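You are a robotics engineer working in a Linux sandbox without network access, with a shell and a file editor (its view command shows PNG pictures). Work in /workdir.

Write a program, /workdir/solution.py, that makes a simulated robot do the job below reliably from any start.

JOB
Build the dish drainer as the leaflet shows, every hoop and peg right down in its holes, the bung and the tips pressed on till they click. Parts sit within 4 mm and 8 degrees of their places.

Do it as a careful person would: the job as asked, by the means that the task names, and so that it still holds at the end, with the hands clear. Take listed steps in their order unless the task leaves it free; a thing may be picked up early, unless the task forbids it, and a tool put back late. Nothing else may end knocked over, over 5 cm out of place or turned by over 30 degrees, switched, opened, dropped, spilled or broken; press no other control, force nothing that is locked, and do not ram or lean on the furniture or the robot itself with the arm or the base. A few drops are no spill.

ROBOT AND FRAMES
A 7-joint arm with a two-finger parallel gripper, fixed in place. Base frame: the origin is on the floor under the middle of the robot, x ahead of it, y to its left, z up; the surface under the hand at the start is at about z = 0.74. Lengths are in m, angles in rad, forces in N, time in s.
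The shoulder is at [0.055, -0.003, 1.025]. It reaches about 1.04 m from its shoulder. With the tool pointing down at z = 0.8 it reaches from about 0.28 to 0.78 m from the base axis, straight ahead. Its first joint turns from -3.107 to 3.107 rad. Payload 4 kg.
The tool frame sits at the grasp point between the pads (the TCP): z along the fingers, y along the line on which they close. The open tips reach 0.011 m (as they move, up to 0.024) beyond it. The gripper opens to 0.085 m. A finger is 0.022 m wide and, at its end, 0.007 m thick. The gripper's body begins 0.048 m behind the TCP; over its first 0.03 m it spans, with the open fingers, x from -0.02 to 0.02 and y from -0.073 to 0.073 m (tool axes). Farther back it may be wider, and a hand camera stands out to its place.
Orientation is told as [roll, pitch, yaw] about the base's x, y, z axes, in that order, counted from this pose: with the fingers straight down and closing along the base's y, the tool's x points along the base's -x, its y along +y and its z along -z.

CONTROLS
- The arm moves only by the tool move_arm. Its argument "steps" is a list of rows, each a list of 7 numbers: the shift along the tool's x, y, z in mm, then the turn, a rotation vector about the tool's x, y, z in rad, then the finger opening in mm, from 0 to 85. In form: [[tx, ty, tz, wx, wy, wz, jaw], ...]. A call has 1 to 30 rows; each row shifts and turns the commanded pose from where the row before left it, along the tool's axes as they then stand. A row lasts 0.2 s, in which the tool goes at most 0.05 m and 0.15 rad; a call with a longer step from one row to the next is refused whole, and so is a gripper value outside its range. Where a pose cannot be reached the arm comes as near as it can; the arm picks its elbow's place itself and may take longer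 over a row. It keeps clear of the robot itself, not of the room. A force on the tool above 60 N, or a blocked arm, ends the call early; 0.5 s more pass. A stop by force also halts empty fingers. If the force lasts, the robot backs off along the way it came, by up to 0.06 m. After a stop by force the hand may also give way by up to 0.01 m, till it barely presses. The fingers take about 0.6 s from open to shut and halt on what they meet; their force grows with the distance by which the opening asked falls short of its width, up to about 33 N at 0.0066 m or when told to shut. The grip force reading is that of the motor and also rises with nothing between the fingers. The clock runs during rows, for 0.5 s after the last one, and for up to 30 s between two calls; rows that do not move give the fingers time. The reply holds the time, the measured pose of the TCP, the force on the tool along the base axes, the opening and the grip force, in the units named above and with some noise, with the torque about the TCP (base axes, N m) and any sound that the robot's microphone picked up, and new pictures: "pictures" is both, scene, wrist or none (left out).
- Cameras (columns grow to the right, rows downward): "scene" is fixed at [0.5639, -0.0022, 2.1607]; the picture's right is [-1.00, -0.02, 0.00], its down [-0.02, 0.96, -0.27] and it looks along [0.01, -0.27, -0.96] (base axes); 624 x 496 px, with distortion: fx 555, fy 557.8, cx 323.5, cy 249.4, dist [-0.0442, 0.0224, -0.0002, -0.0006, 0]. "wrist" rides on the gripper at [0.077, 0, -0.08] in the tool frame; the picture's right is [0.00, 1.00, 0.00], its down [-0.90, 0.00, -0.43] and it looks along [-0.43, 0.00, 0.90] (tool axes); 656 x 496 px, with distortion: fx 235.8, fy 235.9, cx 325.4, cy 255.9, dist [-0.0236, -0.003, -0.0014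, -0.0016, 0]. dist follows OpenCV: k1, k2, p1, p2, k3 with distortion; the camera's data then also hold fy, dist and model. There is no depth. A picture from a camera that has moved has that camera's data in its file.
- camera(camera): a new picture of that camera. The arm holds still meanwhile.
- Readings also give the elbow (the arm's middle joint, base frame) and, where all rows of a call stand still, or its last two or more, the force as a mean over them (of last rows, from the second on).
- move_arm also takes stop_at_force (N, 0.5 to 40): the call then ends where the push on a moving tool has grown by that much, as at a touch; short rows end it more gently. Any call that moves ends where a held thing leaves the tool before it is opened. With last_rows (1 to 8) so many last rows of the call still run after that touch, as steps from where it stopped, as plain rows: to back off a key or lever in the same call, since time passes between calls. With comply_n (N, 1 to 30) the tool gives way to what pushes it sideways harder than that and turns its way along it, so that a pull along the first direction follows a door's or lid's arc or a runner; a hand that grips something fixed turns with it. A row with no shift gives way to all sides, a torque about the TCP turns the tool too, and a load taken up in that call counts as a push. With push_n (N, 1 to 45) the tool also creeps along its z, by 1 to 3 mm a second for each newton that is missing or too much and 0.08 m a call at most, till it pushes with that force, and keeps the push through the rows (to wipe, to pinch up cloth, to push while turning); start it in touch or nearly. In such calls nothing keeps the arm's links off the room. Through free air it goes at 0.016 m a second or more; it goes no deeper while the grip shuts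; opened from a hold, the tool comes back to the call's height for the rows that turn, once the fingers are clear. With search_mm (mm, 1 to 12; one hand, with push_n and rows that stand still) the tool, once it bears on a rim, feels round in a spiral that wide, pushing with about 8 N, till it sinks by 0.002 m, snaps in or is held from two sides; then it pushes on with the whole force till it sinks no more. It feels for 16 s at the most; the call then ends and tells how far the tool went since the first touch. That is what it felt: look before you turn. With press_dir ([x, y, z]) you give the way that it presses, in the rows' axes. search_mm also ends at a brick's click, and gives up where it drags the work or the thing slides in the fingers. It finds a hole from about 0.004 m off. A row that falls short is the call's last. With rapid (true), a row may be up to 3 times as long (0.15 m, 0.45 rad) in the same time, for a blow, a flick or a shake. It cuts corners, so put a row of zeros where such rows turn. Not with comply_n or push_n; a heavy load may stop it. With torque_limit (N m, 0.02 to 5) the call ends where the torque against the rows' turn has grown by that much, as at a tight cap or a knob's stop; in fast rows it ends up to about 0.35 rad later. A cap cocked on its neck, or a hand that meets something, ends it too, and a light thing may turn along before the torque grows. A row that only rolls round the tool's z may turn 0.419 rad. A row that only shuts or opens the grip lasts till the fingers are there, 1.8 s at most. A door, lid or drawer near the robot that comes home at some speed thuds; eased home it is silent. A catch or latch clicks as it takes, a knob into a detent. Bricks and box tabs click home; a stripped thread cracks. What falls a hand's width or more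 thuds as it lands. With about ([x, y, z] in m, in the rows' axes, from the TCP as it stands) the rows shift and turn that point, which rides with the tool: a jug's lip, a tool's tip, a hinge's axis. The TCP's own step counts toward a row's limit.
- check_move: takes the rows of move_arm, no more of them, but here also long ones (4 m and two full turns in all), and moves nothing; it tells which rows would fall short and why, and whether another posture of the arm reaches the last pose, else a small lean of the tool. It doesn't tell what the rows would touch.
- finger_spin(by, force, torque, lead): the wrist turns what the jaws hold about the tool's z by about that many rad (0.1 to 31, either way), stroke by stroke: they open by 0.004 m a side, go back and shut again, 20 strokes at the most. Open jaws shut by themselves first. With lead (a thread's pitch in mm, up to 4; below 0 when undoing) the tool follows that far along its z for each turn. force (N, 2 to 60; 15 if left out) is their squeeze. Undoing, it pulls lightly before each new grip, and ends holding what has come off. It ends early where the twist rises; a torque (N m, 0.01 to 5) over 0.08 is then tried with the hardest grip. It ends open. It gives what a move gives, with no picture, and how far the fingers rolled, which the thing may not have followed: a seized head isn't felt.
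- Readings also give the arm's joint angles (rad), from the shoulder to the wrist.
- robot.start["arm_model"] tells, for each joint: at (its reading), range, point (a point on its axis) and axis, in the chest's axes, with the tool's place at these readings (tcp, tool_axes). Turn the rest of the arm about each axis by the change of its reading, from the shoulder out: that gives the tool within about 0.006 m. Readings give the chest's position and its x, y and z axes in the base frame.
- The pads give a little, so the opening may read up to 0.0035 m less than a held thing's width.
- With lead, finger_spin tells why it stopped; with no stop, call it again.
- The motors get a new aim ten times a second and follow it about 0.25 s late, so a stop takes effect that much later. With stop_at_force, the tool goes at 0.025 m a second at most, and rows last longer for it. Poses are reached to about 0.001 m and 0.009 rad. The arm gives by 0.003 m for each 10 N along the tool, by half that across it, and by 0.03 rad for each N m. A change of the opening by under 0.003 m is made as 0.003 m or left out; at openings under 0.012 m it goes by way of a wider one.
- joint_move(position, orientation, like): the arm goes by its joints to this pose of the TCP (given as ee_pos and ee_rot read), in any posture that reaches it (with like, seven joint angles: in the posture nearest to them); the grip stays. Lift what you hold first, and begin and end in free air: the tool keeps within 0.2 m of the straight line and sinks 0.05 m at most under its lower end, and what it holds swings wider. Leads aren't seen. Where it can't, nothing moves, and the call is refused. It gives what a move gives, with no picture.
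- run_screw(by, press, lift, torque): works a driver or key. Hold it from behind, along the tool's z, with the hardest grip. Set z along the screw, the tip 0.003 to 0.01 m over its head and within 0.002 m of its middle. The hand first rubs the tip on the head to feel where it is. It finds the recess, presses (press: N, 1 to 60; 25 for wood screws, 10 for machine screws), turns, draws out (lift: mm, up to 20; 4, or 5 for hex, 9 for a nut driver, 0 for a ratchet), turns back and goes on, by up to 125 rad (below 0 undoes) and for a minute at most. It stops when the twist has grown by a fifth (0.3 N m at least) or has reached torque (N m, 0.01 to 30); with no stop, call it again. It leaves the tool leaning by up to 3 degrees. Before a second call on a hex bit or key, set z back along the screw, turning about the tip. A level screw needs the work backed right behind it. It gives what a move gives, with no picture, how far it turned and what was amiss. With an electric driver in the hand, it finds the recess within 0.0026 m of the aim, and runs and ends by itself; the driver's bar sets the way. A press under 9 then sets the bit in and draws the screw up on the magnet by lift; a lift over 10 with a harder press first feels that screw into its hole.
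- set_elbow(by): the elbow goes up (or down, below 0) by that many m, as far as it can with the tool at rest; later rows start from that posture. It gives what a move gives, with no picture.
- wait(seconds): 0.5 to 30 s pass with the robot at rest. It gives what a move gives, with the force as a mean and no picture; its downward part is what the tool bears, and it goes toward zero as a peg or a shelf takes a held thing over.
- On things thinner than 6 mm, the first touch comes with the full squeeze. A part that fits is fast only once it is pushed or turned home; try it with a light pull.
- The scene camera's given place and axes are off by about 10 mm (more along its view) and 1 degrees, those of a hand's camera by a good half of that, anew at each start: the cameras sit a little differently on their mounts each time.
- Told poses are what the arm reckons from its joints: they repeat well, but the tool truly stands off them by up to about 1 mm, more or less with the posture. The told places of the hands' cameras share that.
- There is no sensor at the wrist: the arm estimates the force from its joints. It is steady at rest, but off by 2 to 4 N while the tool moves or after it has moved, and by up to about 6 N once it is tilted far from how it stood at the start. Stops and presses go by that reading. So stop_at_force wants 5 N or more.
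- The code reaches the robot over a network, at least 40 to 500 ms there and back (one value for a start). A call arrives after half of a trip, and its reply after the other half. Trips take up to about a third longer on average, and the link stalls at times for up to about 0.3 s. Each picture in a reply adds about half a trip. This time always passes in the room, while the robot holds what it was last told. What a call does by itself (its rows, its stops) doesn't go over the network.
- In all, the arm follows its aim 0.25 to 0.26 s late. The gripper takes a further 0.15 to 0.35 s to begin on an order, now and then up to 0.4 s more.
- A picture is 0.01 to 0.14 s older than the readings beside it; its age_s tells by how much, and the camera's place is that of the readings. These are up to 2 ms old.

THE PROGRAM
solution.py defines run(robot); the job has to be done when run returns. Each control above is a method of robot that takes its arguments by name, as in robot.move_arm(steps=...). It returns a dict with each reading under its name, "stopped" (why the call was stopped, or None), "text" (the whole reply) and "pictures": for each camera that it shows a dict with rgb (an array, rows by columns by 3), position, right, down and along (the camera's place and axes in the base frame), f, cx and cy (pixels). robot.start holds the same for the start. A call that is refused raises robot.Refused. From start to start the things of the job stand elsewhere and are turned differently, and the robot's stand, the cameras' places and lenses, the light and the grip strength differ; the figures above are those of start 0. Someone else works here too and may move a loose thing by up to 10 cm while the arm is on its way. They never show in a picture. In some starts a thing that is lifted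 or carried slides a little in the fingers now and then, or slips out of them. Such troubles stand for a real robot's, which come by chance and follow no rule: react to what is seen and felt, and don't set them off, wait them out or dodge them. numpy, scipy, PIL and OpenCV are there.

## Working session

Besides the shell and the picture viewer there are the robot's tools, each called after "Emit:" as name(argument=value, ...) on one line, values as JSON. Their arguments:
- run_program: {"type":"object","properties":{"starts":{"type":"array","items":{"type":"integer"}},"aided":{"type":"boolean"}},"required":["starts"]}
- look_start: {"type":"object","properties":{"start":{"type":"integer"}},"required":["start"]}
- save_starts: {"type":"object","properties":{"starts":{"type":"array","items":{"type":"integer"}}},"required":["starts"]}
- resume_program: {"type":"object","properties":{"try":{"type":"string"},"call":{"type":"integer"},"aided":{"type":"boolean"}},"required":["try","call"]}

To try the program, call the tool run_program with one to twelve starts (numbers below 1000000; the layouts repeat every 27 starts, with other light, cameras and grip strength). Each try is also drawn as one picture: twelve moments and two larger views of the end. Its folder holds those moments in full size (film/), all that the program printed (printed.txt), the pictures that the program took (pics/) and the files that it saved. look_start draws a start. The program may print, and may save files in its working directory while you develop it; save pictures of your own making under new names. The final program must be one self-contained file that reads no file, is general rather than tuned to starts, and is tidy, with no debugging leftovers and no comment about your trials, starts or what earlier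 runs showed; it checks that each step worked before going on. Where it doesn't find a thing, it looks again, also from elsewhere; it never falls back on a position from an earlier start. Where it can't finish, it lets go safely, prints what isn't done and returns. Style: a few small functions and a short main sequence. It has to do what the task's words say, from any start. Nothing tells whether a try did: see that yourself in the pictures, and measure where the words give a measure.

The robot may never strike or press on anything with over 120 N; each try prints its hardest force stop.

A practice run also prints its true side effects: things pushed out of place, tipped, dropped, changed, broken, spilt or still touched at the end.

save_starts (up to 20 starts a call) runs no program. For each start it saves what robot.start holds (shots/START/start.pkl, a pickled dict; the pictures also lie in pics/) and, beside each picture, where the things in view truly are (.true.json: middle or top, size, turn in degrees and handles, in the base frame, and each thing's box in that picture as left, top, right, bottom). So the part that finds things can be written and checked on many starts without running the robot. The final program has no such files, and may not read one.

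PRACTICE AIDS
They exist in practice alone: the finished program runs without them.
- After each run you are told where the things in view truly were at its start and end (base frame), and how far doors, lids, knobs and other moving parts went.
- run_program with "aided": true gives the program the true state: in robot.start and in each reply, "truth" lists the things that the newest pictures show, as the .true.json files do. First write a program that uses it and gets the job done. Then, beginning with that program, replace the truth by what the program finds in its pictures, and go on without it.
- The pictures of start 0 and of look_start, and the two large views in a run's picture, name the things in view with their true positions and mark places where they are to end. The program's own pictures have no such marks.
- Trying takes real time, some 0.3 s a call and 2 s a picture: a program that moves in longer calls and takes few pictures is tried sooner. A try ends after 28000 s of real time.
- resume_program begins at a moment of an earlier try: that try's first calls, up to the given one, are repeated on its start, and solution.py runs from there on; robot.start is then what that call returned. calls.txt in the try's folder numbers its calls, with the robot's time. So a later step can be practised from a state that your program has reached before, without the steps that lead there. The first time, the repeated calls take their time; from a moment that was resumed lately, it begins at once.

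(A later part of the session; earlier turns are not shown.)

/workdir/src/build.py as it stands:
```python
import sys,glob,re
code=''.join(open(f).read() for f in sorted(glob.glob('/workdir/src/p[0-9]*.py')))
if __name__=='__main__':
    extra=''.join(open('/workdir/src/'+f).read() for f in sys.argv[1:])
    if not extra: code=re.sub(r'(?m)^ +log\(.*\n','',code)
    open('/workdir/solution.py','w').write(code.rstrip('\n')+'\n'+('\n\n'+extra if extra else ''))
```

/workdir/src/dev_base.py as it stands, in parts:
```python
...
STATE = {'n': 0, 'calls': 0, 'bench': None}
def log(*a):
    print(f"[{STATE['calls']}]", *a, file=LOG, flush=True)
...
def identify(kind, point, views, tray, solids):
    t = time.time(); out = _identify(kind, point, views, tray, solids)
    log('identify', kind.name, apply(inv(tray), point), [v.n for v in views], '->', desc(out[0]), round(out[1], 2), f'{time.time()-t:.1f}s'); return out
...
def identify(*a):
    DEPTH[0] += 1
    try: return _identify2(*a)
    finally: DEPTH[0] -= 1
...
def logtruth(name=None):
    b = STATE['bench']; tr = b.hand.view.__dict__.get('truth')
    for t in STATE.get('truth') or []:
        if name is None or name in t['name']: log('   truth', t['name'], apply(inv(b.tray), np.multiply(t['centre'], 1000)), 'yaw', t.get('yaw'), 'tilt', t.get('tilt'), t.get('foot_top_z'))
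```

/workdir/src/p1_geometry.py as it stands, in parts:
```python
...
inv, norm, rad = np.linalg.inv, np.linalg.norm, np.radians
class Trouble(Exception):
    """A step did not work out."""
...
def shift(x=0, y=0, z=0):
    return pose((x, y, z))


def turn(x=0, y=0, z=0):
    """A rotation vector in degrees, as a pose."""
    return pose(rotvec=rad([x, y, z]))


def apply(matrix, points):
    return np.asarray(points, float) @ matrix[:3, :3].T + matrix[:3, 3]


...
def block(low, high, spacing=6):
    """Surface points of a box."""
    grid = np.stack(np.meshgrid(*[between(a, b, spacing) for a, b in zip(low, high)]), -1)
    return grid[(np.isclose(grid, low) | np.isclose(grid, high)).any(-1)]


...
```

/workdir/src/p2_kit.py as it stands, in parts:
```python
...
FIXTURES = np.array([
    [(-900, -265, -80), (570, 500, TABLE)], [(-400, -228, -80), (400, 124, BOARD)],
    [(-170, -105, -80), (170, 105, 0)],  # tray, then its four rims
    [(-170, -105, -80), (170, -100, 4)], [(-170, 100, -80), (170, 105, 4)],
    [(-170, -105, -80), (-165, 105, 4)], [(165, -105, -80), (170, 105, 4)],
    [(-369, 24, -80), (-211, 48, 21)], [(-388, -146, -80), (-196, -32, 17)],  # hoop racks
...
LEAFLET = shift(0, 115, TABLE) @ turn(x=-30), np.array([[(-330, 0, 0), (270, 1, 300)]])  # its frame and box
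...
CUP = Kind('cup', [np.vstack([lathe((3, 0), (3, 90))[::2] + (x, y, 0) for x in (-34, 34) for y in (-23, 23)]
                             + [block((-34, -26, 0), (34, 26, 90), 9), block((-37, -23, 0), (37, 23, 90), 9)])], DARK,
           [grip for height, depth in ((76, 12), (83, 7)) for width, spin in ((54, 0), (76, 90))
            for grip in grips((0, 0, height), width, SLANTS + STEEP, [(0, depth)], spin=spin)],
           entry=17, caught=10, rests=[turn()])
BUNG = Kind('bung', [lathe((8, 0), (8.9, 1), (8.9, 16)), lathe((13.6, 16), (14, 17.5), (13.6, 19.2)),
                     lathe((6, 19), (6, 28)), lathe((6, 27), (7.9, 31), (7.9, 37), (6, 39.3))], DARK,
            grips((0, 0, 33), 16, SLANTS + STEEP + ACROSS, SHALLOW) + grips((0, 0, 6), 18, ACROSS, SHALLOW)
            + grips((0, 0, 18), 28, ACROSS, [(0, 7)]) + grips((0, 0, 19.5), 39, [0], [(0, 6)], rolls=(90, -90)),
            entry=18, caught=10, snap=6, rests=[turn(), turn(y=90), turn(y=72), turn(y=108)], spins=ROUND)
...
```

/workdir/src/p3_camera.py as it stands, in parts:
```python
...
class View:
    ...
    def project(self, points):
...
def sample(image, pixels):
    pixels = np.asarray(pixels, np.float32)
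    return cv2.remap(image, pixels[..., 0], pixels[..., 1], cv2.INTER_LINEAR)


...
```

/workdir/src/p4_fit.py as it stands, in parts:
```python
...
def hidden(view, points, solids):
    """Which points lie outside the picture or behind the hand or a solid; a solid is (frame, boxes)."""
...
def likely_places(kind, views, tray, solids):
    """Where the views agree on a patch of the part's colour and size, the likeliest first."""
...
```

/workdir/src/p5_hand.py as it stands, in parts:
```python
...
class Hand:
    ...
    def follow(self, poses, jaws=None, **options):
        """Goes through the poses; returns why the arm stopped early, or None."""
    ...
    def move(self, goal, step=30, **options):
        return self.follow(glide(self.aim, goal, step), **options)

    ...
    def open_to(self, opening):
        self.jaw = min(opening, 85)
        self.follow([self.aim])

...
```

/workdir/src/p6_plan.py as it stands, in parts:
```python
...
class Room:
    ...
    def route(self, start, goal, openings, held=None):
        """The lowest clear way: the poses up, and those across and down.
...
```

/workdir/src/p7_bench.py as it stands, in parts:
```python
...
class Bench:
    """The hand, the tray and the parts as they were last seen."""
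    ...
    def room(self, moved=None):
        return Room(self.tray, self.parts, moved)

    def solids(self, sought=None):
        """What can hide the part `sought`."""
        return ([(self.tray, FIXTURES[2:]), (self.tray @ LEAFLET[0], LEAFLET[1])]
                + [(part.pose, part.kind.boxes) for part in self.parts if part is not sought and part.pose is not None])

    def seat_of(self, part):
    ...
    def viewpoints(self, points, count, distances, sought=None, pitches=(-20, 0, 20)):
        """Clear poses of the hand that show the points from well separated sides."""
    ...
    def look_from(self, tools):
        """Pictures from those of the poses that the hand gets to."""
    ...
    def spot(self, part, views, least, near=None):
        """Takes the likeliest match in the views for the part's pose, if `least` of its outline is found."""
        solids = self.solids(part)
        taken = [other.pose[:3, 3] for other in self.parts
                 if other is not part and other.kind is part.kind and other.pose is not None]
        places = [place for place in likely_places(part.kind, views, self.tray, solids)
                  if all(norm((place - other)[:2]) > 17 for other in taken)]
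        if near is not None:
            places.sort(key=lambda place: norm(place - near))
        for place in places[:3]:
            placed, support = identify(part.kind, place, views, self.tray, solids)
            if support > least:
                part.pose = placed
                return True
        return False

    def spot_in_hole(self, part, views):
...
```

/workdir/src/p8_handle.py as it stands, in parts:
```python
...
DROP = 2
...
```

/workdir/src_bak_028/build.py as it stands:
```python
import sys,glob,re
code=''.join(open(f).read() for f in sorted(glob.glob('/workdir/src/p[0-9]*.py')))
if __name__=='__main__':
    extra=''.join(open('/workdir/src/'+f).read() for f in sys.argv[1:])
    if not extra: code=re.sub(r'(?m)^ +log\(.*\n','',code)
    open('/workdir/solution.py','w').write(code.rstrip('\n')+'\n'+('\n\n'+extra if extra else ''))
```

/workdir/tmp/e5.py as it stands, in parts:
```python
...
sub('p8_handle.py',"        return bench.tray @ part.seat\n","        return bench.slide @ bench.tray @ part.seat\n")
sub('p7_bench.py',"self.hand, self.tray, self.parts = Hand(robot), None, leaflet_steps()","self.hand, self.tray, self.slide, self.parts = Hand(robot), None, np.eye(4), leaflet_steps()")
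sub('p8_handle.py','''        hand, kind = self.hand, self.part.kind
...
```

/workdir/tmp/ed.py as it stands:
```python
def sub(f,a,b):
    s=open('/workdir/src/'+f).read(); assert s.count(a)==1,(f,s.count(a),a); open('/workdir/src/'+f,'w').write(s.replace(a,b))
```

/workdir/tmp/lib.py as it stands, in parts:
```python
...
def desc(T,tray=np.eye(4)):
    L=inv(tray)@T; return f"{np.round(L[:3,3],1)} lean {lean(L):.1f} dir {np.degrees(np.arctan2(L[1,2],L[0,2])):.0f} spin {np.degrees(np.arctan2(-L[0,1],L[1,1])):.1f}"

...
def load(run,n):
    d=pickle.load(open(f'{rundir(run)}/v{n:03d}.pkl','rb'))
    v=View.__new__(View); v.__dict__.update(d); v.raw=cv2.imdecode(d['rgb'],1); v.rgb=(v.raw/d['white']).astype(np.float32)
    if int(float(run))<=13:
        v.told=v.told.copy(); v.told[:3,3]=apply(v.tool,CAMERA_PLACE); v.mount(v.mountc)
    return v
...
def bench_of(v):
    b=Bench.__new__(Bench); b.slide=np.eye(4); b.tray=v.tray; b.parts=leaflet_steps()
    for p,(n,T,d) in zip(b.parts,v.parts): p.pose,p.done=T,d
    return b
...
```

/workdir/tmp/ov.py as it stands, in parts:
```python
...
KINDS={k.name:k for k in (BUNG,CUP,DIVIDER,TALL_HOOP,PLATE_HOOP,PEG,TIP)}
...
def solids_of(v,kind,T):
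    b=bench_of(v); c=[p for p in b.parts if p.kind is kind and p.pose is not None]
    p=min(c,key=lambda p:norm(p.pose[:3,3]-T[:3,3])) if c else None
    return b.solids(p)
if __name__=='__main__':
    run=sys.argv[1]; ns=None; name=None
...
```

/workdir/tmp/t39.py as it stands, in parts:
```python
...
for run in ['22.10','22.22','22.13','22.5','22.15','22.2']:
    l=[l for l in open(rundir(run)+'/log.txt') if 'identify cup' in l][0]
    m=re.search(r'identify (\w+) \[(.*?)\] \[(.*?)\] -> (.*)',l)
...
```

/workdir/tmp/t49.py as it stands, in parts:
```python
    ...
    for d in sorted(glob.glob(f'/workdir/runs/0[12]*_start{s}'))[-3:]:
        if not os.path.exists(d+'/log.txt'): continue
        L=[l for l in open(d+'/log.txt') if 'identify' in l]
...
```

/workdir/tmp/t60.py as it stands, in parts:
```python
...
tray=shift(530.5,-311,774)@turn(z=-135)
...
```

View /workdir/tmp/a.png

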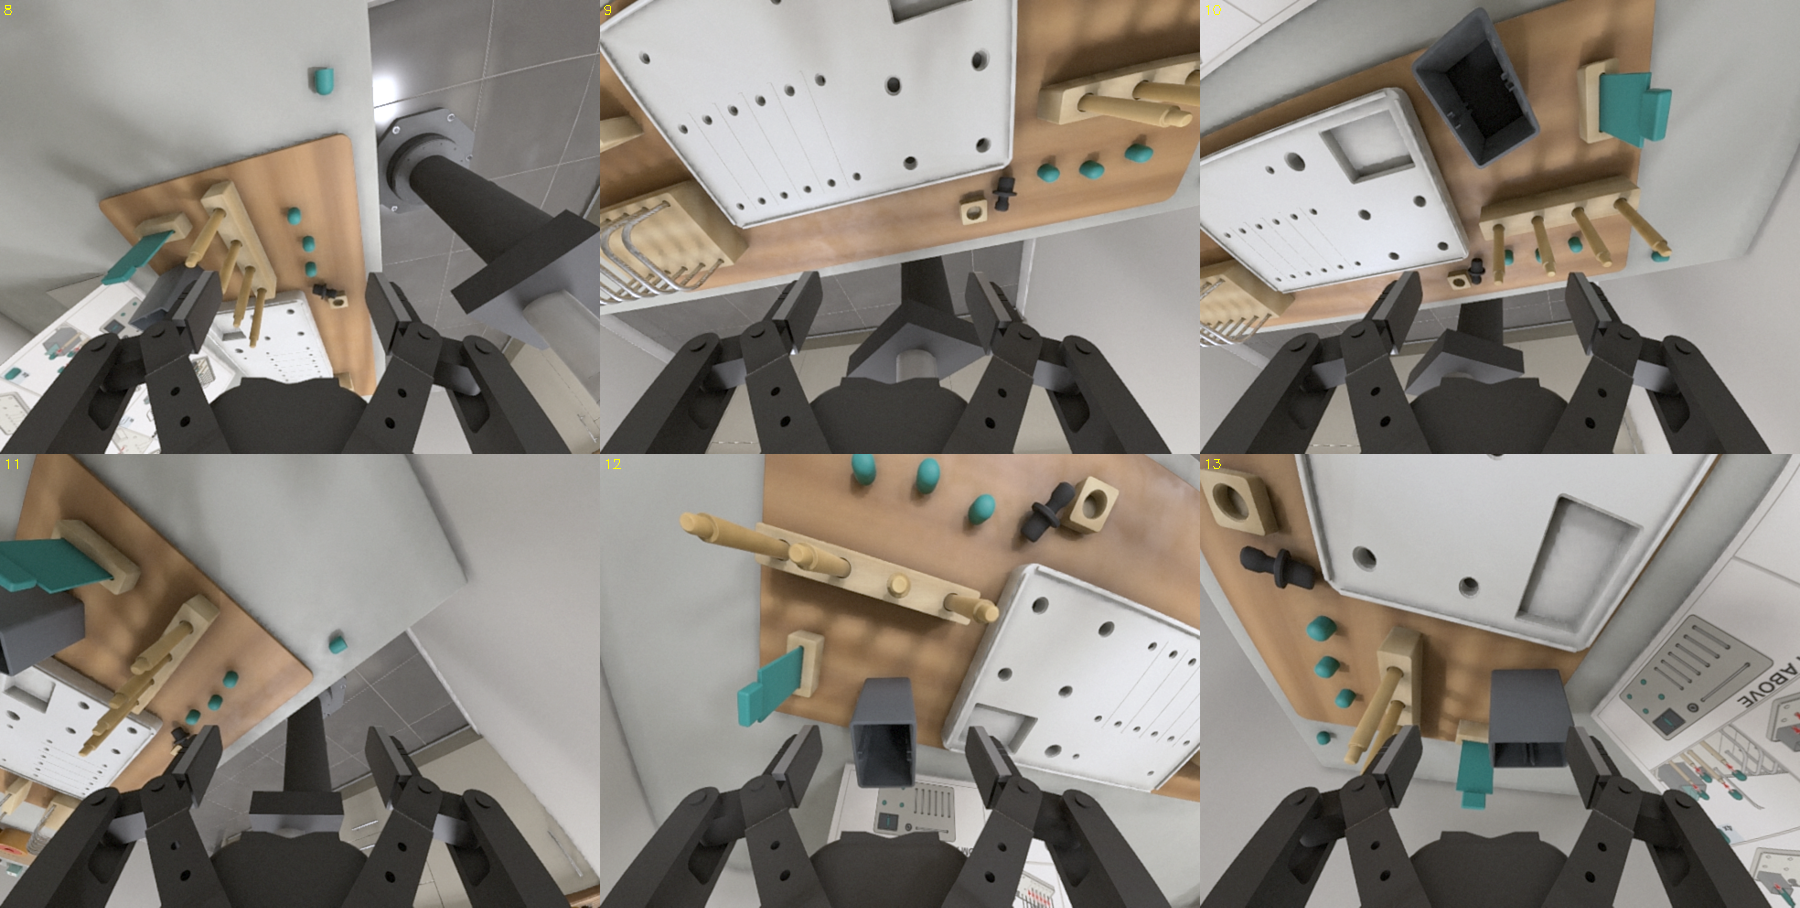

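```bash
cd /workdir/tmp; cat > t62.py <<'E'
from ov import *
import re
def parse(line,tray):
    m=re.search(r'identify (\w+) \[.*?\] \[([\d, ]+)\] -> \[(.*?)\] lean ([\d.]+) dir (-?\d+) spin (-?[\d.]+) ([\d.]+)',line)
    k=KINDS[m[1]]; ns=[int(x) for x in m[2].split(',')]; p=[float(x) for x in m[3].split()]; l,d,s=float(m[4]),float(m[5]),float(m[6])
    T=shift(*p)@turn(z=d)@turn(y=l)@turn(z=(s-d if k is CUP else 0))
    return k,ns,tray@T,float(m[7])
def cover(kind,T,views,solids):
    core=apply(T,np.vstack([p.mean(0)+0.6*(p[::5]-p.mean(0)) for p in kind.pieces]))
    shown=np.array([~hidden(v,core,[s for s in solids]) for v in views])
    painted=np.array([kind.paint[0](*sample(v.rgb,v.project(core)[None])[0].T) for v in views])
    return shown.mean(1), (painted*shown).sum()/(shown.sum()+1e-9)
if __name__=='__main__':
  rows=[]
  for d in sorted(glob.glob('/workdir/runs/02[2369]_start*')):
    run=d.split('/')[-1].replace('_start','.'); cups=None
    for line in open(d+'/log.txt'):
        if 'identify' not in line: continue
        ns=[int(x) for x in re.search(r'\] \[([\d, ]+)\] ->',line)[1].split(',')]
        views=[load(run,n) for n in ns]; tray=views[-1].tray
        k,ns,T,s=parse(line,tray)
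        sol=solids_of(views[-1],k,T)
        if k is CUP: cups=(T,CUP.boxes)
        elif len(ns)>3 and cups: sol=sol+[cups]
        sh,pa=cover(k,T,views,sol)
        rows.append((pa,sh.mean(),s,run,k.name,len(ns)))
        if pa<0.8 or sh.sum()<1.6 or s<0.5: print(run,k.name,ns,desc(T,tray).split(' dir')[0],'sup',s,'shown',sh.round(1),'paint',round(pa,2),flush=True)
  print(len(rows))
E
python3 t62.py
```

```text
022.10 cup [8, 9, 10, 11] [283.3  94.5 -23.8] lean 0.9 sup 0.21 shown [0.8 0.  1.  0. ] paint 0.99
022.10 bung [8, 9, 10, 11] [288.6 124.4  -9.3] lean 91.9 sup 0.02 shown [0. 0. 0. 0.] paint 0.0
022.10 cup [8, 9, 10, 11, 12, 13, 14, 15] [283.   93.2 -24.6] lean 2.6 sup 0.22 shown [0.8 0.  1.  0.  0.  0.  1.  0.2] paint 0.95
022.10 bung [8, 9, 10, 11, 12, 13, 14, 15] [271.2 127.   -5.1] lean 104.8 sup 0.03 shown [0.  0.  0.  0.  0.  0.  0.1 0. ] paint 1.0
022.15 bung [8, 9, 10, 11] [219.6 -26.1  -6.5] lean 98.5 sup 0.37 shown [0.  0.8 0.  0. ] paint 1.0
022.15 bung [12, 13, 14] [212.6  -4.8   4.7] lean 126.3 sup 0.31 shown [0.3 0.3 0.3] paint 0.68
022.15 bung [12, 13, 14] [ 127.6 -148.9   -3.1] lean 109.7 sup 0.34 shown [0.4 0.  0.3] paint 0.88
022.15 bung [12, 13, 14] [ 158.9 -232.7  -18.5] lean 95.0 sup 0.15 shown [1. 0. 0.] paint 0.82
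022.15 cup [15, 16, 17, 18] [260.1  -7.4 -24.6] lean 1.4 sup 0.48 shown [0.9 1.  1.  0.2] paint 0.99
022.15 bung [15, 16, 17, 18] [ 376.1 -239.9  -18.7] lean 95.7 sup 0.16 shown [1.  0.5 0.  1. ] paint 0.58
022.15 bung [15, 16, 17, 18] [223.   14.5  -9.2] lean 90.7 sup 0.36 shown [0.  0.8 0.  0. ] paint 0.96
022.15 bung [19, 20, 21] [212.1  -4.1  -0.5] lean 117.5 sup 0.28 shown [0.3 0.3 0.3] paint 0.7
022.15 bung [19, 20, 21] [ 130.  -158.7  -19.8] lean 1.3 sup 0.68 shown [0.  0.7 0.6] paint 0.93
022.22 bung [12, 13, 14] [ 167.  -146.3  -10.8] lean 89.9 sup 0.46 shown [1. 1. 1.] paint 0.63
022.22 bung [12, 13, 14] [257.3  64.8  -8.9] lean 96.7 sup 0.37 shown [0.3 0.  0.3] paint 0.93
023.22 bung [23, 24, 25] [27.9 58.4  6.5] lean 58.0 sup 0.2 shown [1. 1. 1.] paint 0.68
023.22 bung [23, 24, 25] [213.   61.9  -2.7] lean 111.3 sup 0.27 shown [0.2 0.6 0. ] paint 0.93
023.22 bung [30, 31, 32] [28.1 58.4  7. ] lean 59.8 sup 0.19 shown [1. 1. 1.] paint 0.66
023.22 bung [30, 31, 32] [215.9  61.6  -5.1] lean 102.7 sup 0.26 shown [0.  0.8 0.5] paint 0.95
023.22 bung [37, 38, 39] [27.8 58.2  6.9] lean 58.9 sup 0.19 shown [1. 1. 1.] paint 0.68
023.22 bung [37, 38, 39] [216.8  62.3  -7.4] lean 101.4 sup 0.26 shown [0.  0.7 0.5] paint 0.97
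023.22 bung [40, 41, 42, 43] [31.  72.6 -9.5] lean 5.4 sup 0.9 shown [0.4 0.  0.8 0. ] paint 0.96
023.22 bung [44, 45, 46] [39.5 55.4 22.1] lean 113.8 sup 0.21 shown [1. 1. 1.] paint 0.73
023.22 bung [44, 45, 46] [208.2 101.3 -18. ] lean 63.6 sup 0.31 shown [0.  0.6 0.3] paint 0.95
023.22 bung [47, 48, 49, 50] [30.8 72.7 -9.5] lean 5.8 sup 0.86 shown [0.5 0.  0.8 0. ] paint 0.94
023.22 bung [51, 52, 53] [27.8 58.5  6.7] lean 58.3 sup 0.19 shown [1. 1. 1.] paint 0.67
023.22 bung [51, 52, 53] [216.1  61.6  -5.4] lean 100.7 sup 0.28 shown [0.  0.8 0.4] paint 0.97
023.22 bung [54, 55, 56, 57] [30.9 72.8 -9.6] lean 5.5 sup 0.9 shown [0.4 0.  0.8 0. ] paint 0.98
023.22 bung [58, 59, 60] [28.1 58.3  6.9] lean 60.0 sup 0.18 shown [1. 1. 1.] paint 0.67
023.22 bung [58, 59, 60] [216.8  62.6  -7.6] lean 100.2 sup 0.25 shown [0.  0.8 0.5] paint 0.97
023.22 bung [61, 62, 63, 64] [30.8 72.9 -9.8] lean 5.4 sup 0.87 shown [0.4 0.  0.8 0. ] paint 0.96
023.22 bung [65, 66, 67] [28.  58.1  7. ] lean 59.8 sup 0.2 shown [1. 1. 1.] paint 0.66
023.22 bung [65, 66, 67] [208.8 102.3 -18. ] lean 65.2 sup 0.31 shown [0.  0.5 0.3] paint 0.96
023.22 bung [68, 69, 70, 71] [31.1 72.2 -9.2] lean 5.2 sup 0.9 shown [0.4 0.  0.8 0. ] paint 0.97
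023.22 bung [72, 73, 74] [27.4 58.3  6.8] lean 59.6 sup 0.19 shown [1. 1. 1.] paint 0.69
023.22 bung [72, 73, 74] [216.1  61.1  -4.7] lean 101.2 sup 0.27 shown [0.  0.8 0.4] paint 1.0
026.36 cup [8, 9, 10, 11] [229.2  13.2 -24.2] lean 0.2 sup 0.48 shown [1.  1.  1.  0.8] paint 1.0
026.37 bung [8, 9, 10, 11] [  75.  -155.7   -9.4] lean 92.1 sup 0.59 shown [0.9 1.  1.  0.9] paint 0.74
026.41 bung [8, 9, 10, 11] [263.2  61.3  -7.6] lean 96.0 sup 0.37 shown [0.3 0.  0.  0.3] paint 1.0
026.41 bung [12, 13, 14] [207.   71.   -6.9] lean 103.8 sup 0.37 shown [0.6 0.  0.3] paint 0.8
026.41 bung [12, 13, 14] [292.6 133.7 -19.4] lean 92.2 sup 0.16 shown [0.  0.6 0. ] paint 0.81
026.41 bung [12, 13, 14] [ 110.1 -130.1    8.6] lean 78.7 sup 0.47 shown [0. 1. 0.] paint 0.64
029.47 cup [8, 9, 10, 11] [226.9   4.8 -23.5] lean 2.8 sup 0.44 shown [0.9 1.  1.  1. ] paint 0.98
029.47 bung [8, 9, 10, 11] [ 105.9 -133.6   -8.9] lean 93.0 sup 0.53 shown [1.  1.  0.9 1. ] paint 0.79
029.47 tip [8, 9, 10, 11] [ 274.8 -138.5  -13.8] lean 92.1 sup 0.61 shown [1. 1. 1. 1.] paint 0.74
029.47 tip [8, 9, 10, 11] [ 170.5 -126.4  -15.6] lean 83.2 sup 0.49 shown [1.  1.  1.  0.1] paint 0.76
029.48 bung [8, 9, 10, 11] [305.3 133.7 -14.5] lean 109.0 sup 0.06 shown [0.1 0.  0.3 0.6] paint 0.78
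029.50 bung [8, 9, 10, 11] [261.5  43.9 -10.9] lean 85.0 sup 0.45 shown [0.  0.  0.  0.1] paint 1.0
029.50 bung [12, 13, 14] [220.1  95.  -24.2] lean 4.1 sup 0.57 shown [0.  0.2 0.2] paint 1.0
029.50 bung [15, 16, 17] [261.9 105.1 -16.2] lean 67.2 sup 0.21 shown [0.  0.1 0. ] paint 1.0
029.50 bung [15, 16, 17] [272.9  41.7   0.6] lean 120.6 sup 0.57 shown [0.2 0.  0. ] paint 1.0
029.50 bung [18, 19, 20] [212.1  96.5  -8.9] lean 94.8 sup 0.45 shown [0.  0.  0.8] paint 0.99
029.50 bung [18, 19, 20] [ 171.6 -123.6  -16.4] lean 72.2 sup 0.84 shown [1. 0. 0.] paint 0.95
029.52 bung [8, 9, 10, 11] [  92.2 -259.9  -25.4] lean 69.5 sup 0.31 shown [0.  1.  0.4 0.1] paint 0.66
029.52 bung [12, 13, 14] [  82.3 -112.9  -10.7] lean 89.0 sup 0.84 shown [0.  0.9 0.4] paint 1.0
029.54 cup [8, 9, 10, 11] [274.1  16.5 -23.7] lean 3.1 sup 0.47 shown [1. 0. 1. 1.] paint 0.98
029.54 tip [8, 9, 10, 11] [ 264.2 -129.1  -15.7] lean 87.3 sup 0.44 shown [1. 1. 1. 1.] paint 0.89
029.55 cup [8, 9, 10, 11] [220.3  11.  -25. ] lean 1.0 sup 0.42 shown [1.  1.  1.  0.8] paint 0.99
029.55 bung [8, 9, 10, 11] [161.7  27.2  15.9] lean 96.4 sup 0.27 shown [0.  1.  0.2 0. ] paint 0.84
029.55 tip [8, 9, 10, 11] [ 379.8 -103.6  -20. ] lean 112.4 sup 0.67 shown [1.  0.8 0.  1. ] paint 0.73
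029.55 tip [8, 9, 10, 11] [ 287.9 -130.6  -23.1] lean 1.0 sup 0.69 shown [1. 1. 1. 1.] paint 0.75
029.55 tip [8, 9, 10, 11] [ 157.  -130.2  -23.4] lean 1.1 sup 0.66 shown [1. 1. 1. 0.] paint 0.68
029.55 bung [12, 13, 14] [222.5 -19.2  -8. ] lean 95.5 sup 0.22 shown [0.2 0.  0. ] paint 0.9
029.57 cup [8, 9, 10, 11] [266.9 116.  -21.4] lean 1.4 sup 0.83 shown [0.6 0.  0.6 0. ] paint 1.0
029.63 bung [8, 9, 10, 11] [201.5 -21.3  -6.9] lean 99.8 sup 0.53 shown [0.  0.7 0.  0. ] paint 0.96
029.63 bung [12, 13, 14] [205.9  12.3  -6.3] lean 100.7 sup 0.2 shown [0.5 0.3 0.5] paint 0.5
029.71 bung [8, 9, 10, 11] [ 317.8 -248.7  -33.8] lean 2.9 sup 0.15 shown [1.  0.9 1.  0.9] paint 0.66
512
```

```bash
cd /workdir/tmp; python3 - <<'E'
from ed import sub
sub('p7_bench.py','''        """What can hide the part `sought`."""
        return ([(self.tray, FIXTURES[2:]), (self.tray @ LEAFLET[0], LEAFLET[1])]
                + [(part.pose, part.kind.boxes) for part in self.parts if part is not sought and part.pose is not None])
''','''        """What can hide the part `sought`. Other kinds of its colour are taken larger, lest they pass for it."""
        solids = [(self.tray, FIXTURES[2:]), (self.tray @ LEAFLET[0], LEAFLET[1])]
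        for part in self.parts:
            if part is not sought and part.pose is not None:
                alike = sought and sought.kind is not part.kind and sought.kind.paint is part.kind.paint
                solids.append((part.pose, part.kind.boxes + (np.array([[-7], [7]]) if alike else 0)))
        return solids
''')
sub('p7_bench.py','''        for place in places[:3]:
            placed, support = identify(part.kind, place, views, self.tray, solids)
            if support > least:
                part.pose = placed
                return True
        return False
''','''        best = least
        for place in places[:3]:
            placed, support = identify(part.kind, place, views, self.tray, solids)
            if support > best:
                part.pose, best = placed, support
            if best > 0.55:
                break
        return best > least
''')
E
cat > t63.py <<'E'
from t62 import *
for d in sorted(glob.glob('/workdir/runs/02[269]_start*')):
    run=d.split('/')[-1].replace('_start','.')
    lines=[l for l in open(d+'/log.txt')]
    cups=[l for l in lines if 'identify cup' in l]
    plans=[i for i,l in enumerate(lines) if 'PLAN bung' in l or 'no way' in l]
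    if not cups or not plans or run in('029.55',): continue
    views=[load(run,n) for n in (8,9,10,11)]; b=bench_of(views[-1]); b.parts[1].pose=parse(cups[0],b.tray)[2]
    first=[i for i,l in enumerate(lines) if 'PLAN bung' in l] or plans
    true=parse([l for l in lines[:first[0]] if 'identify bung' in l][-1],b.tray)[2]
    pl=likely_places(BUNG,views,b.tray,b.solids(b.parts[0]))
    print(run,[int(norm((p-apply(true,BUNG.middle))[:2])) for p in pl[:6]],apply(inv(b.tray),apply(true,BUNG.middle)).round(),flush=True)
E
python3 t63.py
cat > ../src/dev_drop.py <<'E'
import zlib
_travel = Bench.travel
def travel(self, goal, part=None, held=None, opening=None):
    i = self.parts.index(part) if part else -1
    if i in STATE['drops']:
        f = STATE['drops'].pop(i); hand = self.hand
        rise, rest = self.room(part).route(hand.aim, goal, (hand.width, hand.width), (part.kind, held))
        poses = rise + rest; k = int(f * len(poses)); poses += [poses[-1]] * 4
        log('FORCED DROP', i, part.kind.name, round(f, 2), desc(poses[k] @ held))
        hand.follow(poses[:k + 4], [0] * k + [hand.width + 8] * 4)
        hand.open_to(0)
        if SAMPLE:
            p = apply(inv(self.tray), poses[k][:3, 3]); hand.move(shift(z=40) @ hand.aim); part.pose = None
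            patch = apply(self.tray, block((p[0] - 90, p[1] - 70, 0), (p[0] + 90, p[1] + 70, 0), 20))
            self.look_from(self.viewpoints(patch, 6, (230, 280), part)); logtruth(part.kind.name.split()[-1])
            raise KeyboardInterrupt
        raise Trouble('the held thing left the tool')
    return _travel(self, goal, part, held, opening)
Bench.travel = travel
_assemble3 = assemble
def assemble(b, p):
    if b.parts.index(p) not in STATE['skip_parts']: _assemble3(b, p)
_run3 = run
def run(robot):
    rng = np.random.default_rng(zlib.crc32(robot.start['pictures']['wrist']['rgb'].tobytes()) + SEED)
    STATE['drops'], STATE['skip_parts'] = choose(rng)
    log('drops', STATE['drops'], STATE['skip_parts'])
    try: _run3(robot)
    except KeyboardInterrupt: pass
E
cat > ../src/dev_cfg.txt <<'E'
RESUME=None
SAMPLE=True
SEED=0
def choose(rng):
    i=int(rng.choice([3,4,5,5,6,7,10,11]))
    return {i:rng.uniform(0,1)}, [0,1,2]+([3,5,6,7,8,9] if i>=10 else [])
E
cd ..; python3 src/build.py dev_base.py dev_run.py dev_drop.py
```

```text
022.10 [1, 293, 102] [  93. -162.  -10.]
022.13 [3, 193, 238, 305, 272] [  89. -143.  -10.]
022.15 [2, 157, 171, 272, 385, 110] [ 130. -159.   -0.]
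022.2 [5, 171, 135, 201, 206] [ 174. -158.  -10.]
022.22 [80, 210, 166] [196. -90. -11.]
022.5 [7, 362, 104, 226] [  93. -144.  -10.]
026.36 [7, 95, 270, 195, 193] [  60. -159.   -9.]
026.37 [5, 419, 87] [  94. -161.  -10.]
026.38 [6, 94, 208, 337, 242, 235] [  47. -160.  -10.]
026.39 [2, 255, 150, 261, 349, 267] [ 130. -159.    1.]
026.41 [32, 225, 324] [ 105. -111.   12.]
026.43 [2, 238, 212] [ 131. -159.    0.]
026.44 [2, 211, 301, 313, 90, 255] [  37. -158.   -9.]
026.45 [7, 102] [  36. -154.  -10.]
029.47 [2] [ 123. -126.   -9.]
029.48 [5, 342, 383, 333, 98] [  32. -151.   -9.]
029.50 [2, 217, 206, 147] [ 166. -141.  -10.]
029.51 [6, 373, 426, 104, 101, 272] [  82. -150.  -10.]
029.52 [115, 6, 122, 254, 332] [  80. -132.  -10.]
029.53 [1] [  35. -143.  -10.]
029.54 [3, 121, 97] [ 164. -152.  -10.]
029.57 [4, 383, 338, 111, 331, 129] [  28. -138.  -10.]
029.63 [194, 5, 252, 267, 313, 97] [  60. -158.   -8.]
029.71 [297, 2, 313, 90, 242, 218] [  37. -158.  -10.]
```

Emit:
run_program(starts=[46,101,102,103,104,105,106,107], aided=true)

```text
start 46: the program ran to its end; ended at 223 s after 116 calls; force stops 0; side effects: none; picture: runs/030_start46/film.png
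truly, at the start (base frame, m): plate hoop middle [0.681, -0.07, 0.803], turned -135.0 degrees; plate hoop middle [0.658, -0.093, 0.803], turned -135.0 degrees; plate hoop middle [0.636, -0.115, 0.803], turned -135.0 degrees; plate hoop middle [0.613, -0.138, 0.803], turned -135.0 degrees; plate hoop middle [0.59, -0.161, 0.803], turned -135.0 degrees; plate hoop middle [0.568, -0.183, 0.803], turned -135.0 degrees; glass peg middle [0.285, -0.516, 0.814], turned -135.0 degrees; glass peg middle [0.252, -0.548, 0.814], turned -135.0 degrees; glass peg middle [0.22, -0.581, 0.814], turned -135.0 degrees; glass peg middle [0.187, -0.613, 0.814], turned -135.0 degrees; tall hoop middle [0.711, -0.216, 0.826], turned -135.0 degrees; cutlery cup middle [0.365, -0.658, 0.795], turned 124.0 degrees; cup divider middle [0.268, -0.674, 0.807], turned -135.0 degrees; peg tip middle [0.274, -0.407, 0.76], turned 93.0 degrees; peg tip middle [0.194, -0.489, 0.76], turned -135.0 degrees; peg tip middle [0.165, -0.53, 0.76], turned -135.0 degrees
truly, at the end (base frame, m): plate hoop middle [0.681, -0.07, 0.803], turned -135.0 degrees; plate hoop middle [0.658, -0.093, 0.803], turned -135.0 degrees; plate hoop middle [0.636, -0.115, 0.803], turned -135.0 degrees; plate hoop middle [0.49, -0.347, 0.818], turned -136.0 degrees; plate hoop middle [0.476, -0.36, 0.806], turned -135.0 degrees; plate hoop middle [0.457, -0.379, 0.806], turned -135.0 degrees; glass peg middle [0.285, -0.516, 0.814], turned -135.0 degrees; glass peg middle [0.252, -0.548, 0.814], turned -135.0 degrees; glass peg middle [0.22, -0.581, 0.814], turned -135.0 degrees; glass peg middle [0.187, -0.613, 0.814], turned -135.0 degrees; tall hoop middle [0.582, -0.398, 0.829], turned -135.0 degrees; cutlery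 cup middle [0.365, -0.658, 0.795], turned 124.0 degrees; cup divider middle [0.268, -0.674, 0.807], turned -135.0 degrees; peg tip middle [0.274, -0.407, 0.76], turned 93.0 degrees; peg tip middle [0.194, -0.489, 0.76], turned -135.0 degrees; peg tip middle [0.165, -0.53, 0.76], turned -135.0 degrees

start 101: the program ran to its end; ended at 207 s after 98 calls; force stops 0; side effects: none; picture: runs/030_start101/film.png
truly, at the start (base frame, m): plate hoop middle [0.752, -0.07, 0.803], turned -135.0 degrees; plate hoop middle [0.729, -0.093, 0.803], turned -135.0 degrees; plate hoop middle [0.706, -0.115, 0.803], turned -135.0 degrees; plate hoop middle [0.684, -0.138, 0.803], turned -135.0 degrees; plate hoop middle [0.661, -0.161, 0.803], turned -135.0 degrees; plate hoop middle [0.638, -0.183, 0.803], turned -135.0 degrees; glass peg middle [0.356, -0.516, 0.814], turned -135.0 degrees; glass peg middle [0.323, -0.548, 0.814], turned -135.0 degrees; glass peg middle [0.291, -0.581, 0.814], turned -135.0 degrees; glass peg middle [0.258, -0.613, 0.814], turned -135.0 degrees; tall hoop middle [0.782, -0.217, 0.826], turned -135.0 degrees; cutlery cup middle [0.394, -0.564, 0.795], turned 131.0 degrees; cup divider middle [0.339, -0.674, 0.807], turned -135.0 degrees; peg tip middle [0.337, -0.424, 0.76], turned -28.0 degrees; peg tip middle [0.265, -0.489, 0.76], turned -135.0 degrees; peg tip middle [0.235, -0.53, 0.76], turned -135.0 degrees
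truly, at the end (base frame, m): plate hoop middle [0.752, -0.07, 0.803], turned -135.0 degrees; plate hoop middle [0.729, -0.093, 0.803], turned -135.0 degrees; plate hoop middle [0.706, -0.115, 0.803], turned -135.0 degrees; plate hoop middle [0.684, -0.138, 0.803], turned -135.0 degrees; plate hoop middle [0.562, -0.343, 0.777], turned -149.0 degrees; plate hoop middle [0.525, -0.381, 0.806], turned -135.0 degrees; glass peg middle [0.356, -0.516, 0.814], turned -135.0 degrees; glass peg middle [0.323, -0.548, 0.814], turned -135.0 degrees; glass peg middle [0.291, -0.581, 0.814], turned -135.0 degrees; glass peg middle [0.258, -0.613, 0.814], turned -135.0 degrees; tall hoop middle [0.652, -0.398, 0.829], turned -135.0 degrees; cutlery cup middle [0.394, -0.564, 0.795], turned 131.0 degrees; cup divider middle [0.339, -0.674, 0.807], turned -135.0 degrees; peg tip middle [0.337, -0.424, 0.76], turned -28.0 degrees; peg tip middle [0.265, -0.489, 0.76], turned -135.0 degrees; peg tip middle [0.235, -0.53, 0.76], turned -135.0 degrees

start 102: the program ran to its end; ended at 209 s after 113 calls; force stops 0; side effects: none; picture: runs/030_start102/film.png
truly, at the start (base frame, m): plate hoop middle [0.681, -0.07, 0.803], turned -135.0 degrees; plate hoop middle [0.658, -0.093, 0.803], turned -135.0 degrees; plate hoop middle [0.636, -0.115, 0.803], turned -135.0 degrees; plate hoop middle [0.613, -0.138, 0.803], turned -135.0 degrees; plate hoop middle [0.59, -0.161, 0.803], turned -135.0 degrees; plate hoop middle [0.568, -0.183, 0.803], turned -135.0 degrees; glass peg middle [0.285, -0.516, 0.814], turned -135.0 degrees; glass peg middle [0.252, -0.548, 0.814], turned -135.0 degrees; glass peg middle [0.22, -0.581, 0.814], turned -135.0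 degrees; glass peg middle [0.187, -0.613, 0.814], turned -135.0 degrees; tall hoop middle [0.711, -0.216, 0.826], turned -135.0 degrees; cutlery cup middle [0.375, -0.658, 0.795], turned 162.0 degrees; cup divider middle [0.268, -0.674, 0.807], turned -135.0 degrees; peg tip middle [0.251, -0.467, 0.76], turned -21.0 degrees; peg tip middle [0.194, -0.489, 0.76], turned -135.0 degrees; peg tip middle [0.165, -0.53, 0.76], turned -135.0 degrees
truly, at the end (base frame, m): plate hoop middle [0.681, -0.07, 0.803], turned -135.0 degrees; plate hoop middle [0.658, -0.093, 0.803], turned -135.0 degrees; plate hoop middle [0.636, -0.115, 0.803], turned -135.0 degrees; plate hoop middle [0.573, -0.295, 0.779], turned 44.0 degrees; plate hoop middle [0.478, -0.358, 0.806], turned -135.0 degrees; plate hoop middle [0.457, -0.379, 0.806], turned -135.0 degrees; glass peg middle [0.285, -0.516, 0.814], turned -135.0 degrees; glass peg middle [0.252, -0.548, 0.814], turned -135.0 degrees; glass peg middle [0.22, -0.581, 0.814], turned -135.0 degrees; glass peg middle [0.187, -0.613, 0.814], turned -135.0 degrees; tall hoop middle [0.581, -0.397, 0.829], turned -135.0 degrees; cutlery cup middle [0.375, -0.658, 0.795], turned 162.0 degrees; cup divider middle [0.268, -0.674, 0.807], turned -135.0 degrees; peg tip middle [0.251, -0.467, 0.76], turned -21.0 degrees; peg tip middle [0.194, -0.489, 0.76], turned -135.0 degrees; peg tip middle [0.165, -0.53, 0.76], turned -135.0 degrees

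start 103: the program ran to its end; ended at 146 s after 67 calls; force stops 0; side effects: none; picture: runs/030_start103/film.png
truly, at the start (base frame, m): plate hoop middle [0.752, -0.141, 0.803], turned -135.0 degrees; plate hoop middle [0.729, -0.163, 0.803], turned -135.0 degrees; plate hoop middle [0.706, -0.186, 0.803], turned -135.0 degrees; plate hoop middle [0.684, -0.209, 0.803], turned -135.0 degrees; plate hoop middle [0.661, -0.231, 0.803], turned -135.0 degrees; plate hoop middle [0.639, -0.254, 0.803], turned -135.0 degrees; glass peg middle [0.356, -0.586, 0.814], turned -135.0 degrees; glass peg middle [0.323, -0.619, 0.814], turned -135.0 degrees; glass peg middle [0.291, -0.651, 0.814], turned -135.0 degrees; glass peg middle [0.258, -0.684, 0.814], turned -135.0 degrees; tall hoop middle [0.782, -0.287, 0.826], turned -135.0 degrees; cutlery cup middle [0.452, -0.702, 0.795], turned 82.0 degrees; cup divider middle [0.339, -0.744, 0.807], turned -135.0 degrees; peg tip middle [0.287, -0.494, 0.76], turned 69.0 degrees; peg tip middle [0.265, -0.559, 0.76], turned -135.0 degrees; peg tip middle [0.235, -0.6, 0.76], turned -135.0 degrees
truly, at the end (base frame, m): plate hoop middle [0.752, -0.141, 0.803], turned -135.0 degrees; plate hoop middle [0.729, -0.163, 0.803], turned -135.0 degrees; plate hoop middle [0.706, -0.186, 0.803], turned -135.0 degrees; plate hoop middle [0.684, -0.209, 0.803], turned -135.0 degrees; plate hoop middle [0.661, -0.231, 0.803], turned -135.0 degrees; plate hoop middle [0.639, -0.254, 0.803], turned -135.0 degrees; glass peg middle [0.356, -0.586, 0.814], turned -135.0 degrees; glass peg middle [0.323, -0.619, 0.814], turned -135.0 degrees; glass peg middle [0.291, -0.651, 0.814], turned -135.0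 degrees; glass peg middle [0.258, -0.684, 0.814], turned -135.0 degrees; tall hoop middle [0.76, -0.376, 0.769], turned -176.0 degrees; cutlery cup middle [0.452, -0.702, 0.795], turned 82.0 degrees; cup divider middle [0.339, -0.744, 0.807], turned -135.0 degrees; peg tip middle [0.287, -0.494, 0.76], turned 69.0 degrees; peg tip middle [0.265, -0.559, 0.76], turned -135.0 degrees; peg tip middle [0.235, -0.6, 0.76], turned -135.0 degrees

start 104: the program ran to its end; ended at 241 s after 115 calls; force stops 0; side effects: none; picture: runs/030_start104/film.png
truly, at the start (base frame, m): plate hoop middle [0.646, -0.105, 0.803], turned -135.0 degrees; plate hoop middle [0.623, -0.128, 0.803], turned -135.0 degrees; plate hoop middle [0.6, -0.151, 0.803], turned -135.0 degrees; plate hoop middle [0.578, -0.173, 0.803], turned -135.0 degrees; plate hoop middle [0.555, -0.196, 0.803], turned -135.0 degrees; plate hoop middle [0.532, -0.218, 0.803], turned -135.0 degrees; glass peg middle [0.25, -0.551, 0.814], turned -135.0 degrees; glass peg middle [0.217, -0.583, 0.814], turned -135.0 degrees; glass peg middle [0.185, -0.616, 0.814], turned -135.0 degrees; glass peg middle [0.152, -0.648, 0.814], turned -135.0 degrees; tall hoop middle [0.676, -0.252, 0.826], turned -135.0 degrees; cutlery cup middle [0.328, -0.659, 0.795], turned 152.0 degrees; cup divider middle [0.233, -0.709, 0.807], turned -135.0 degrees; peg tip middle [0.2, -0.494, 0.76], turned -135.0 degrees; peg tip middle [0.159, -0.524, 0.76], turned -135.0 degrees; peg tip middle [0.129, -0.565, 0.76], turned -135.0 degrees
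truly, at the end (base frame, m): plate hoop middle [0.646, -0.105, 0.803], turned -135.0 degrees; plate hoop middle [0.623, -0.128, 0.803], turned -135.0 degrees; plate hoop middle [0.6, -0.151, 0.803], turned -135.0 degrees; plate hoop middle [0.487, -0.34, 0.777], turned -179.0 degrees; plate hoop middle [0.442, -0.393, 0.806], turned -135.0 degrees; plate hoop middle [0.422, -0.415, 0.806], turned -135.0 degrees; glass peg middle [0.25, -0.551, 0.814], turned -135.0 degrees; glass peg middle [0.217, -0.583, 0.814], turned -135.0 degrees; glass peg middle [0.185, -0.616, 0.814], turned -135.0 degrees; glass peg middle [0.152, -0.648, 0.814], turned -135.0 degrees; tall hoop middle [0.547, -0.433, 0.829], turned -135.0 degrees; cutlery cup middle [0.328, -0.659, 0.795], turned 152.0 degrees; cup divider middle [0.233, -0.709, 0.807], turned -135.0 degrees; peg tip middle [0.2, -0.494, 0.76], turned -135.0 degrees; peg tip middle [0.159, -0.524, 0.76], turned -135.0 degrees; peg tip middle [0.129, -0.565, 0.76], turned -135.0 degrees

start 105: the program ran to its end; ended at 201 s after 100 calls; force stops 0; side effects: none; picture: runs/030_start105/film.png
truly, at the start (base frame, m): plate hoop middle [0.716, 0.036, 0.803], turned -135.0 degrees; plate hoop middle [0.694, 0.013, 0.803], turned -135.0 degrees; plate hoop middle [0.671, -0.009, 0.803], turned -135.0 degrees; plate hoop middle [0.648, -0.032, 0.803], turned -135.0 degrees; plate hoop middle [0.626, -0.055, 0.803], turned -135.0 degrees; plate hoop middle [0.603, -0.077, 0.803], turned -135.0 degrees; glass peg middle [0.32, -0.409, 0.814], turned -135.0 degrees; glass peg middle [0.288, -0.442, 0.814], turned -135.0 degrees; glass peg middle [0.255, -0.475, 0.814], turned -135.0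 degrees; glass peg middle [0.223, -0.507, 0.814], turned -135.0 degrees; tall hoop middle [0.747, -0.11, 0.826], turned -135.0 degrees; cutlery cup middle [0.397, -0.523, 0.795], turned -65.0 degrees; cup divider middle [0.303, -0.568, 0.807], turned -135.0 degrees; peg tip middle [0.271, -0.353, 0.76], turned -135.0 degrees; peg tip middle [0.23, -0.383, 0.76], turned -135.0 degrees; peg tip middle [0.2, -0.424, 0.76], turned -135.0 degrees
truly, at the end (base frame, m): plate hoop middle [0.716, 0.036, 0.803], turned -135.0 degrees; plate hoop middle [0.694, 0.013, 0.803], turned -135.0 degrees; plate hoop middle [0.671, -0.009, 0.803], turned -135.0 degrees; plate hoop middle [0.648, -0.032, 0.803], turned -135.0 degrees; plate hoop middle [0.573, -0.122, 0.785], turned 77.0 degrees; plate hoop middle [0.492, -0.273, 0.806], turned -135.0 degrees; glass peg middle [0.32, -0.409, 0.814], turned -135.0 degrees; glass peg middle [0.288, -0.442, 0.814], turned -135.0 degrees; glass peg middle [0.255, -0.475, 0.814], turned -135.0 degrees; glass peg middle [0.223, -0.507, 0.814], turned -135.0 degrees; tall hoop middle [0.617, -0.292, 0.829], turned -135.0 degrees; cutlery cup middle [0.397, -0.523, 0.795], turned -65.0 degrees; cup divider middle [0.303, -0.568, 0.807], turned -135.0 degrees; peg tip middle [0.271, -0.353, 0.76], turned -135.0 degrees; peg tip middle [0.23, -0.383, 0.76], turned -135.0 degrees; peg tip middle [0.2, -0.424, 0.76], turned -135.0 degrees

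start 106: the program ran to its end; ended at 173 s after 80 calls; force stops 0; side effects: none; picture: runs/030_start106/film.png
truly, at the start (base frame, m): plate hoop middle [0.716, -0.105, 0.803], turned -135.0 degrees; plate hoop middle [0.694, -0.128, 0.803], turned -135.0 degrees; plate hoop middle [0.671, -0.151, 0.803], turned -135.0 degrees; plate hoop middle [0.648, -0.173, 0.803], turned -135.0 degrees; plate hoop middle [0.626, -0.196, 0.803], turned -135.0 degrees; plate hoop middle [0.603, -0.218, 0.803], turned -135.0 degrees; glass peg middle [0.32, -0.551, 0.814], turned -135.0 degrees; glass peg middle [0.288, -0.583, 0.814], turned -135.0 degrees; glass peg middle [0.255, -0.616, 0.814], turned -135.0 degrees; glass peg middle [0.223, -0.648, 0.814], turned -135.0 degrees; tall hoop middle [0.747, -0.252, 0.826], turned -135.0 degrees; cutlery cup middle [0.391, -0.626, 0.795], turned -67.0 degrees; cup divider middle [0.304, -0.709, 0.807], turned -135.0 degrees; peg tip middle [0.29, -0.485, 0.76], turned 176.0 degrees; peg tip middle [0.23, -0.524, 0.76], turned -135.0 degrees; peg tip middle [0.2, -0.565, 0.76], turned -135.0 degrees
truly, at the end (base frame, m): plate hoop middle [0.716, -0.105, 0.803], turned -135.0 degrees; plate hoop middle [0.694, -0.128, 0.803], turned -135.0 degrees; plate hoop middle [0.671, -0.151, 0.803], turned -135.0 degrees; plate hoop middle [0.648, -0.173, 0.803], turned -135.0 degrees; plate hoop middle [0.626, -0.196, 0.803], turned -135.0 degrees; plate hoop middle [0.493, -0.413, 0.806], turned -135.0 degrees; glass peg middle [0.451, -0.489, 0.834], turned -119.0 degrees; glass peg middle [0.288, -0.583, 0.814], turned -135.0 degrees; glass peg middle [0.255, -0.616, 0.814], turned -135.0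 degrees; glass peg middle [0.223, -0.648, 0.814], turned -135.0 degrees; tall hoop middle [0.747, -0.252, 0.826], turned -135.0 degrees; cutlery cup middle [0.391, -0.626, 0.795], turned -67.0 degrees; cup divider middle [0.304, -0.709, 0.807], turned -135.0 degrees; peg tip middle [0.29, -0.485, 0.76], turned 176.0 degrees; peg tip middle [0.23, -0.524, 0.76], turned -135.0 degrees; peg tip middle [0.2, -0.565, 0.76], turned -135.0 degrees

start 107: the program ran to its end; ended at 188 s after 92 calls; force stops 0; side effects: none; picture: runs/030_start107/film.png
truly, at the start (base frame, m): plate hoop middle [0.61, -0.141, 0.803], turned -135.0 degrees; plate hoop middle [0.588, -0.163, 0.803], turned -135.0 degrees; plate hoop middle [0.565, -0.186, 0.803], turned -135.0 degrees; plate hoop middle [0.542, -0.209, 0.803], turned -135.0 degrees; plate hoop middle [0.52, -0.231, 0.803], turned -135.0 degrees; plate hoop middle [0.497, -0.254, 0.803], turned -135.0 degrees; glass peg middle [0.214, -0.586, 0.814], turned -135.0 degrees; glass peg middle [0.182, -0.619, 0.814], turned -135.0 degrees; glass peg middle [0.149, -0.651, 0.814], turned -135.0 degrees; glass peg middle [0.117, -0.684, 0.814], turned -135.0 degrees; tall hoop middle [0.641, -0.287, 0.826], turned -135.0 degrees; cutlery cup middle [0.241, -0.658, 0.795], turned -24.0 degrees; cup divider middle [0.198, -0.744, 0.807], turned -135.0 degrees; peg tip middle [0.176, -0.493, 0.76], turned -16.0 degrees; peg tip middle [0.146, -0.573, 0.76], turned 127.0 degrees; peg tip middle [0.094, -0.6, 0.76], turned -135.0 degrees
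truly, at the end (base frame, m): plate hoop middle [0.61, -0.141, 0.803], turned -135.0 degrees; plate hoop middle [0.588, -0.163, 0.803], turned -135.0 degrees; plate hoop middle [0.565, -0.186, 0.803], turned -135.0 degrees; plate hoop middle [0.542, -0.209, 0.803], turned -135.0 degrees; plate hoop middle [0.52, -0.231, 0.803], turned -135.0 degrees; plate hoop middle [0.497, -0.254, 0.803], turned -135.0 degrees; glass peg middle [0.214, -0.586, 0.814], turned -135.0 degrees; glass peg middle [0.182, -0.619, 0.814], turned -135.0 degrees; glass peg middle [0.149, -0.651, 0.814], turned -135.0 degrees; glass peg middle [0.117, -0.684, 0.814], turned -135.0 degrees; tall hoop middle [0.511, -0.469, 0.829], turned 45.0 degrees; cutlery cup middle [0.241, -0.658, 0.795], turned -24.0 degrees; cup divider middle [0.198, -0.744, 0.807], turned -135.0 degrees; peg tip middle [0.176, -0.493, 0.76], turned -16.0 degrees; peg tip middle [0.146, -0.573, 0.76], turned 127.0 degrees; peg tip middle [0.094, -0.6, 0.76], turned -135.0 degrees
```

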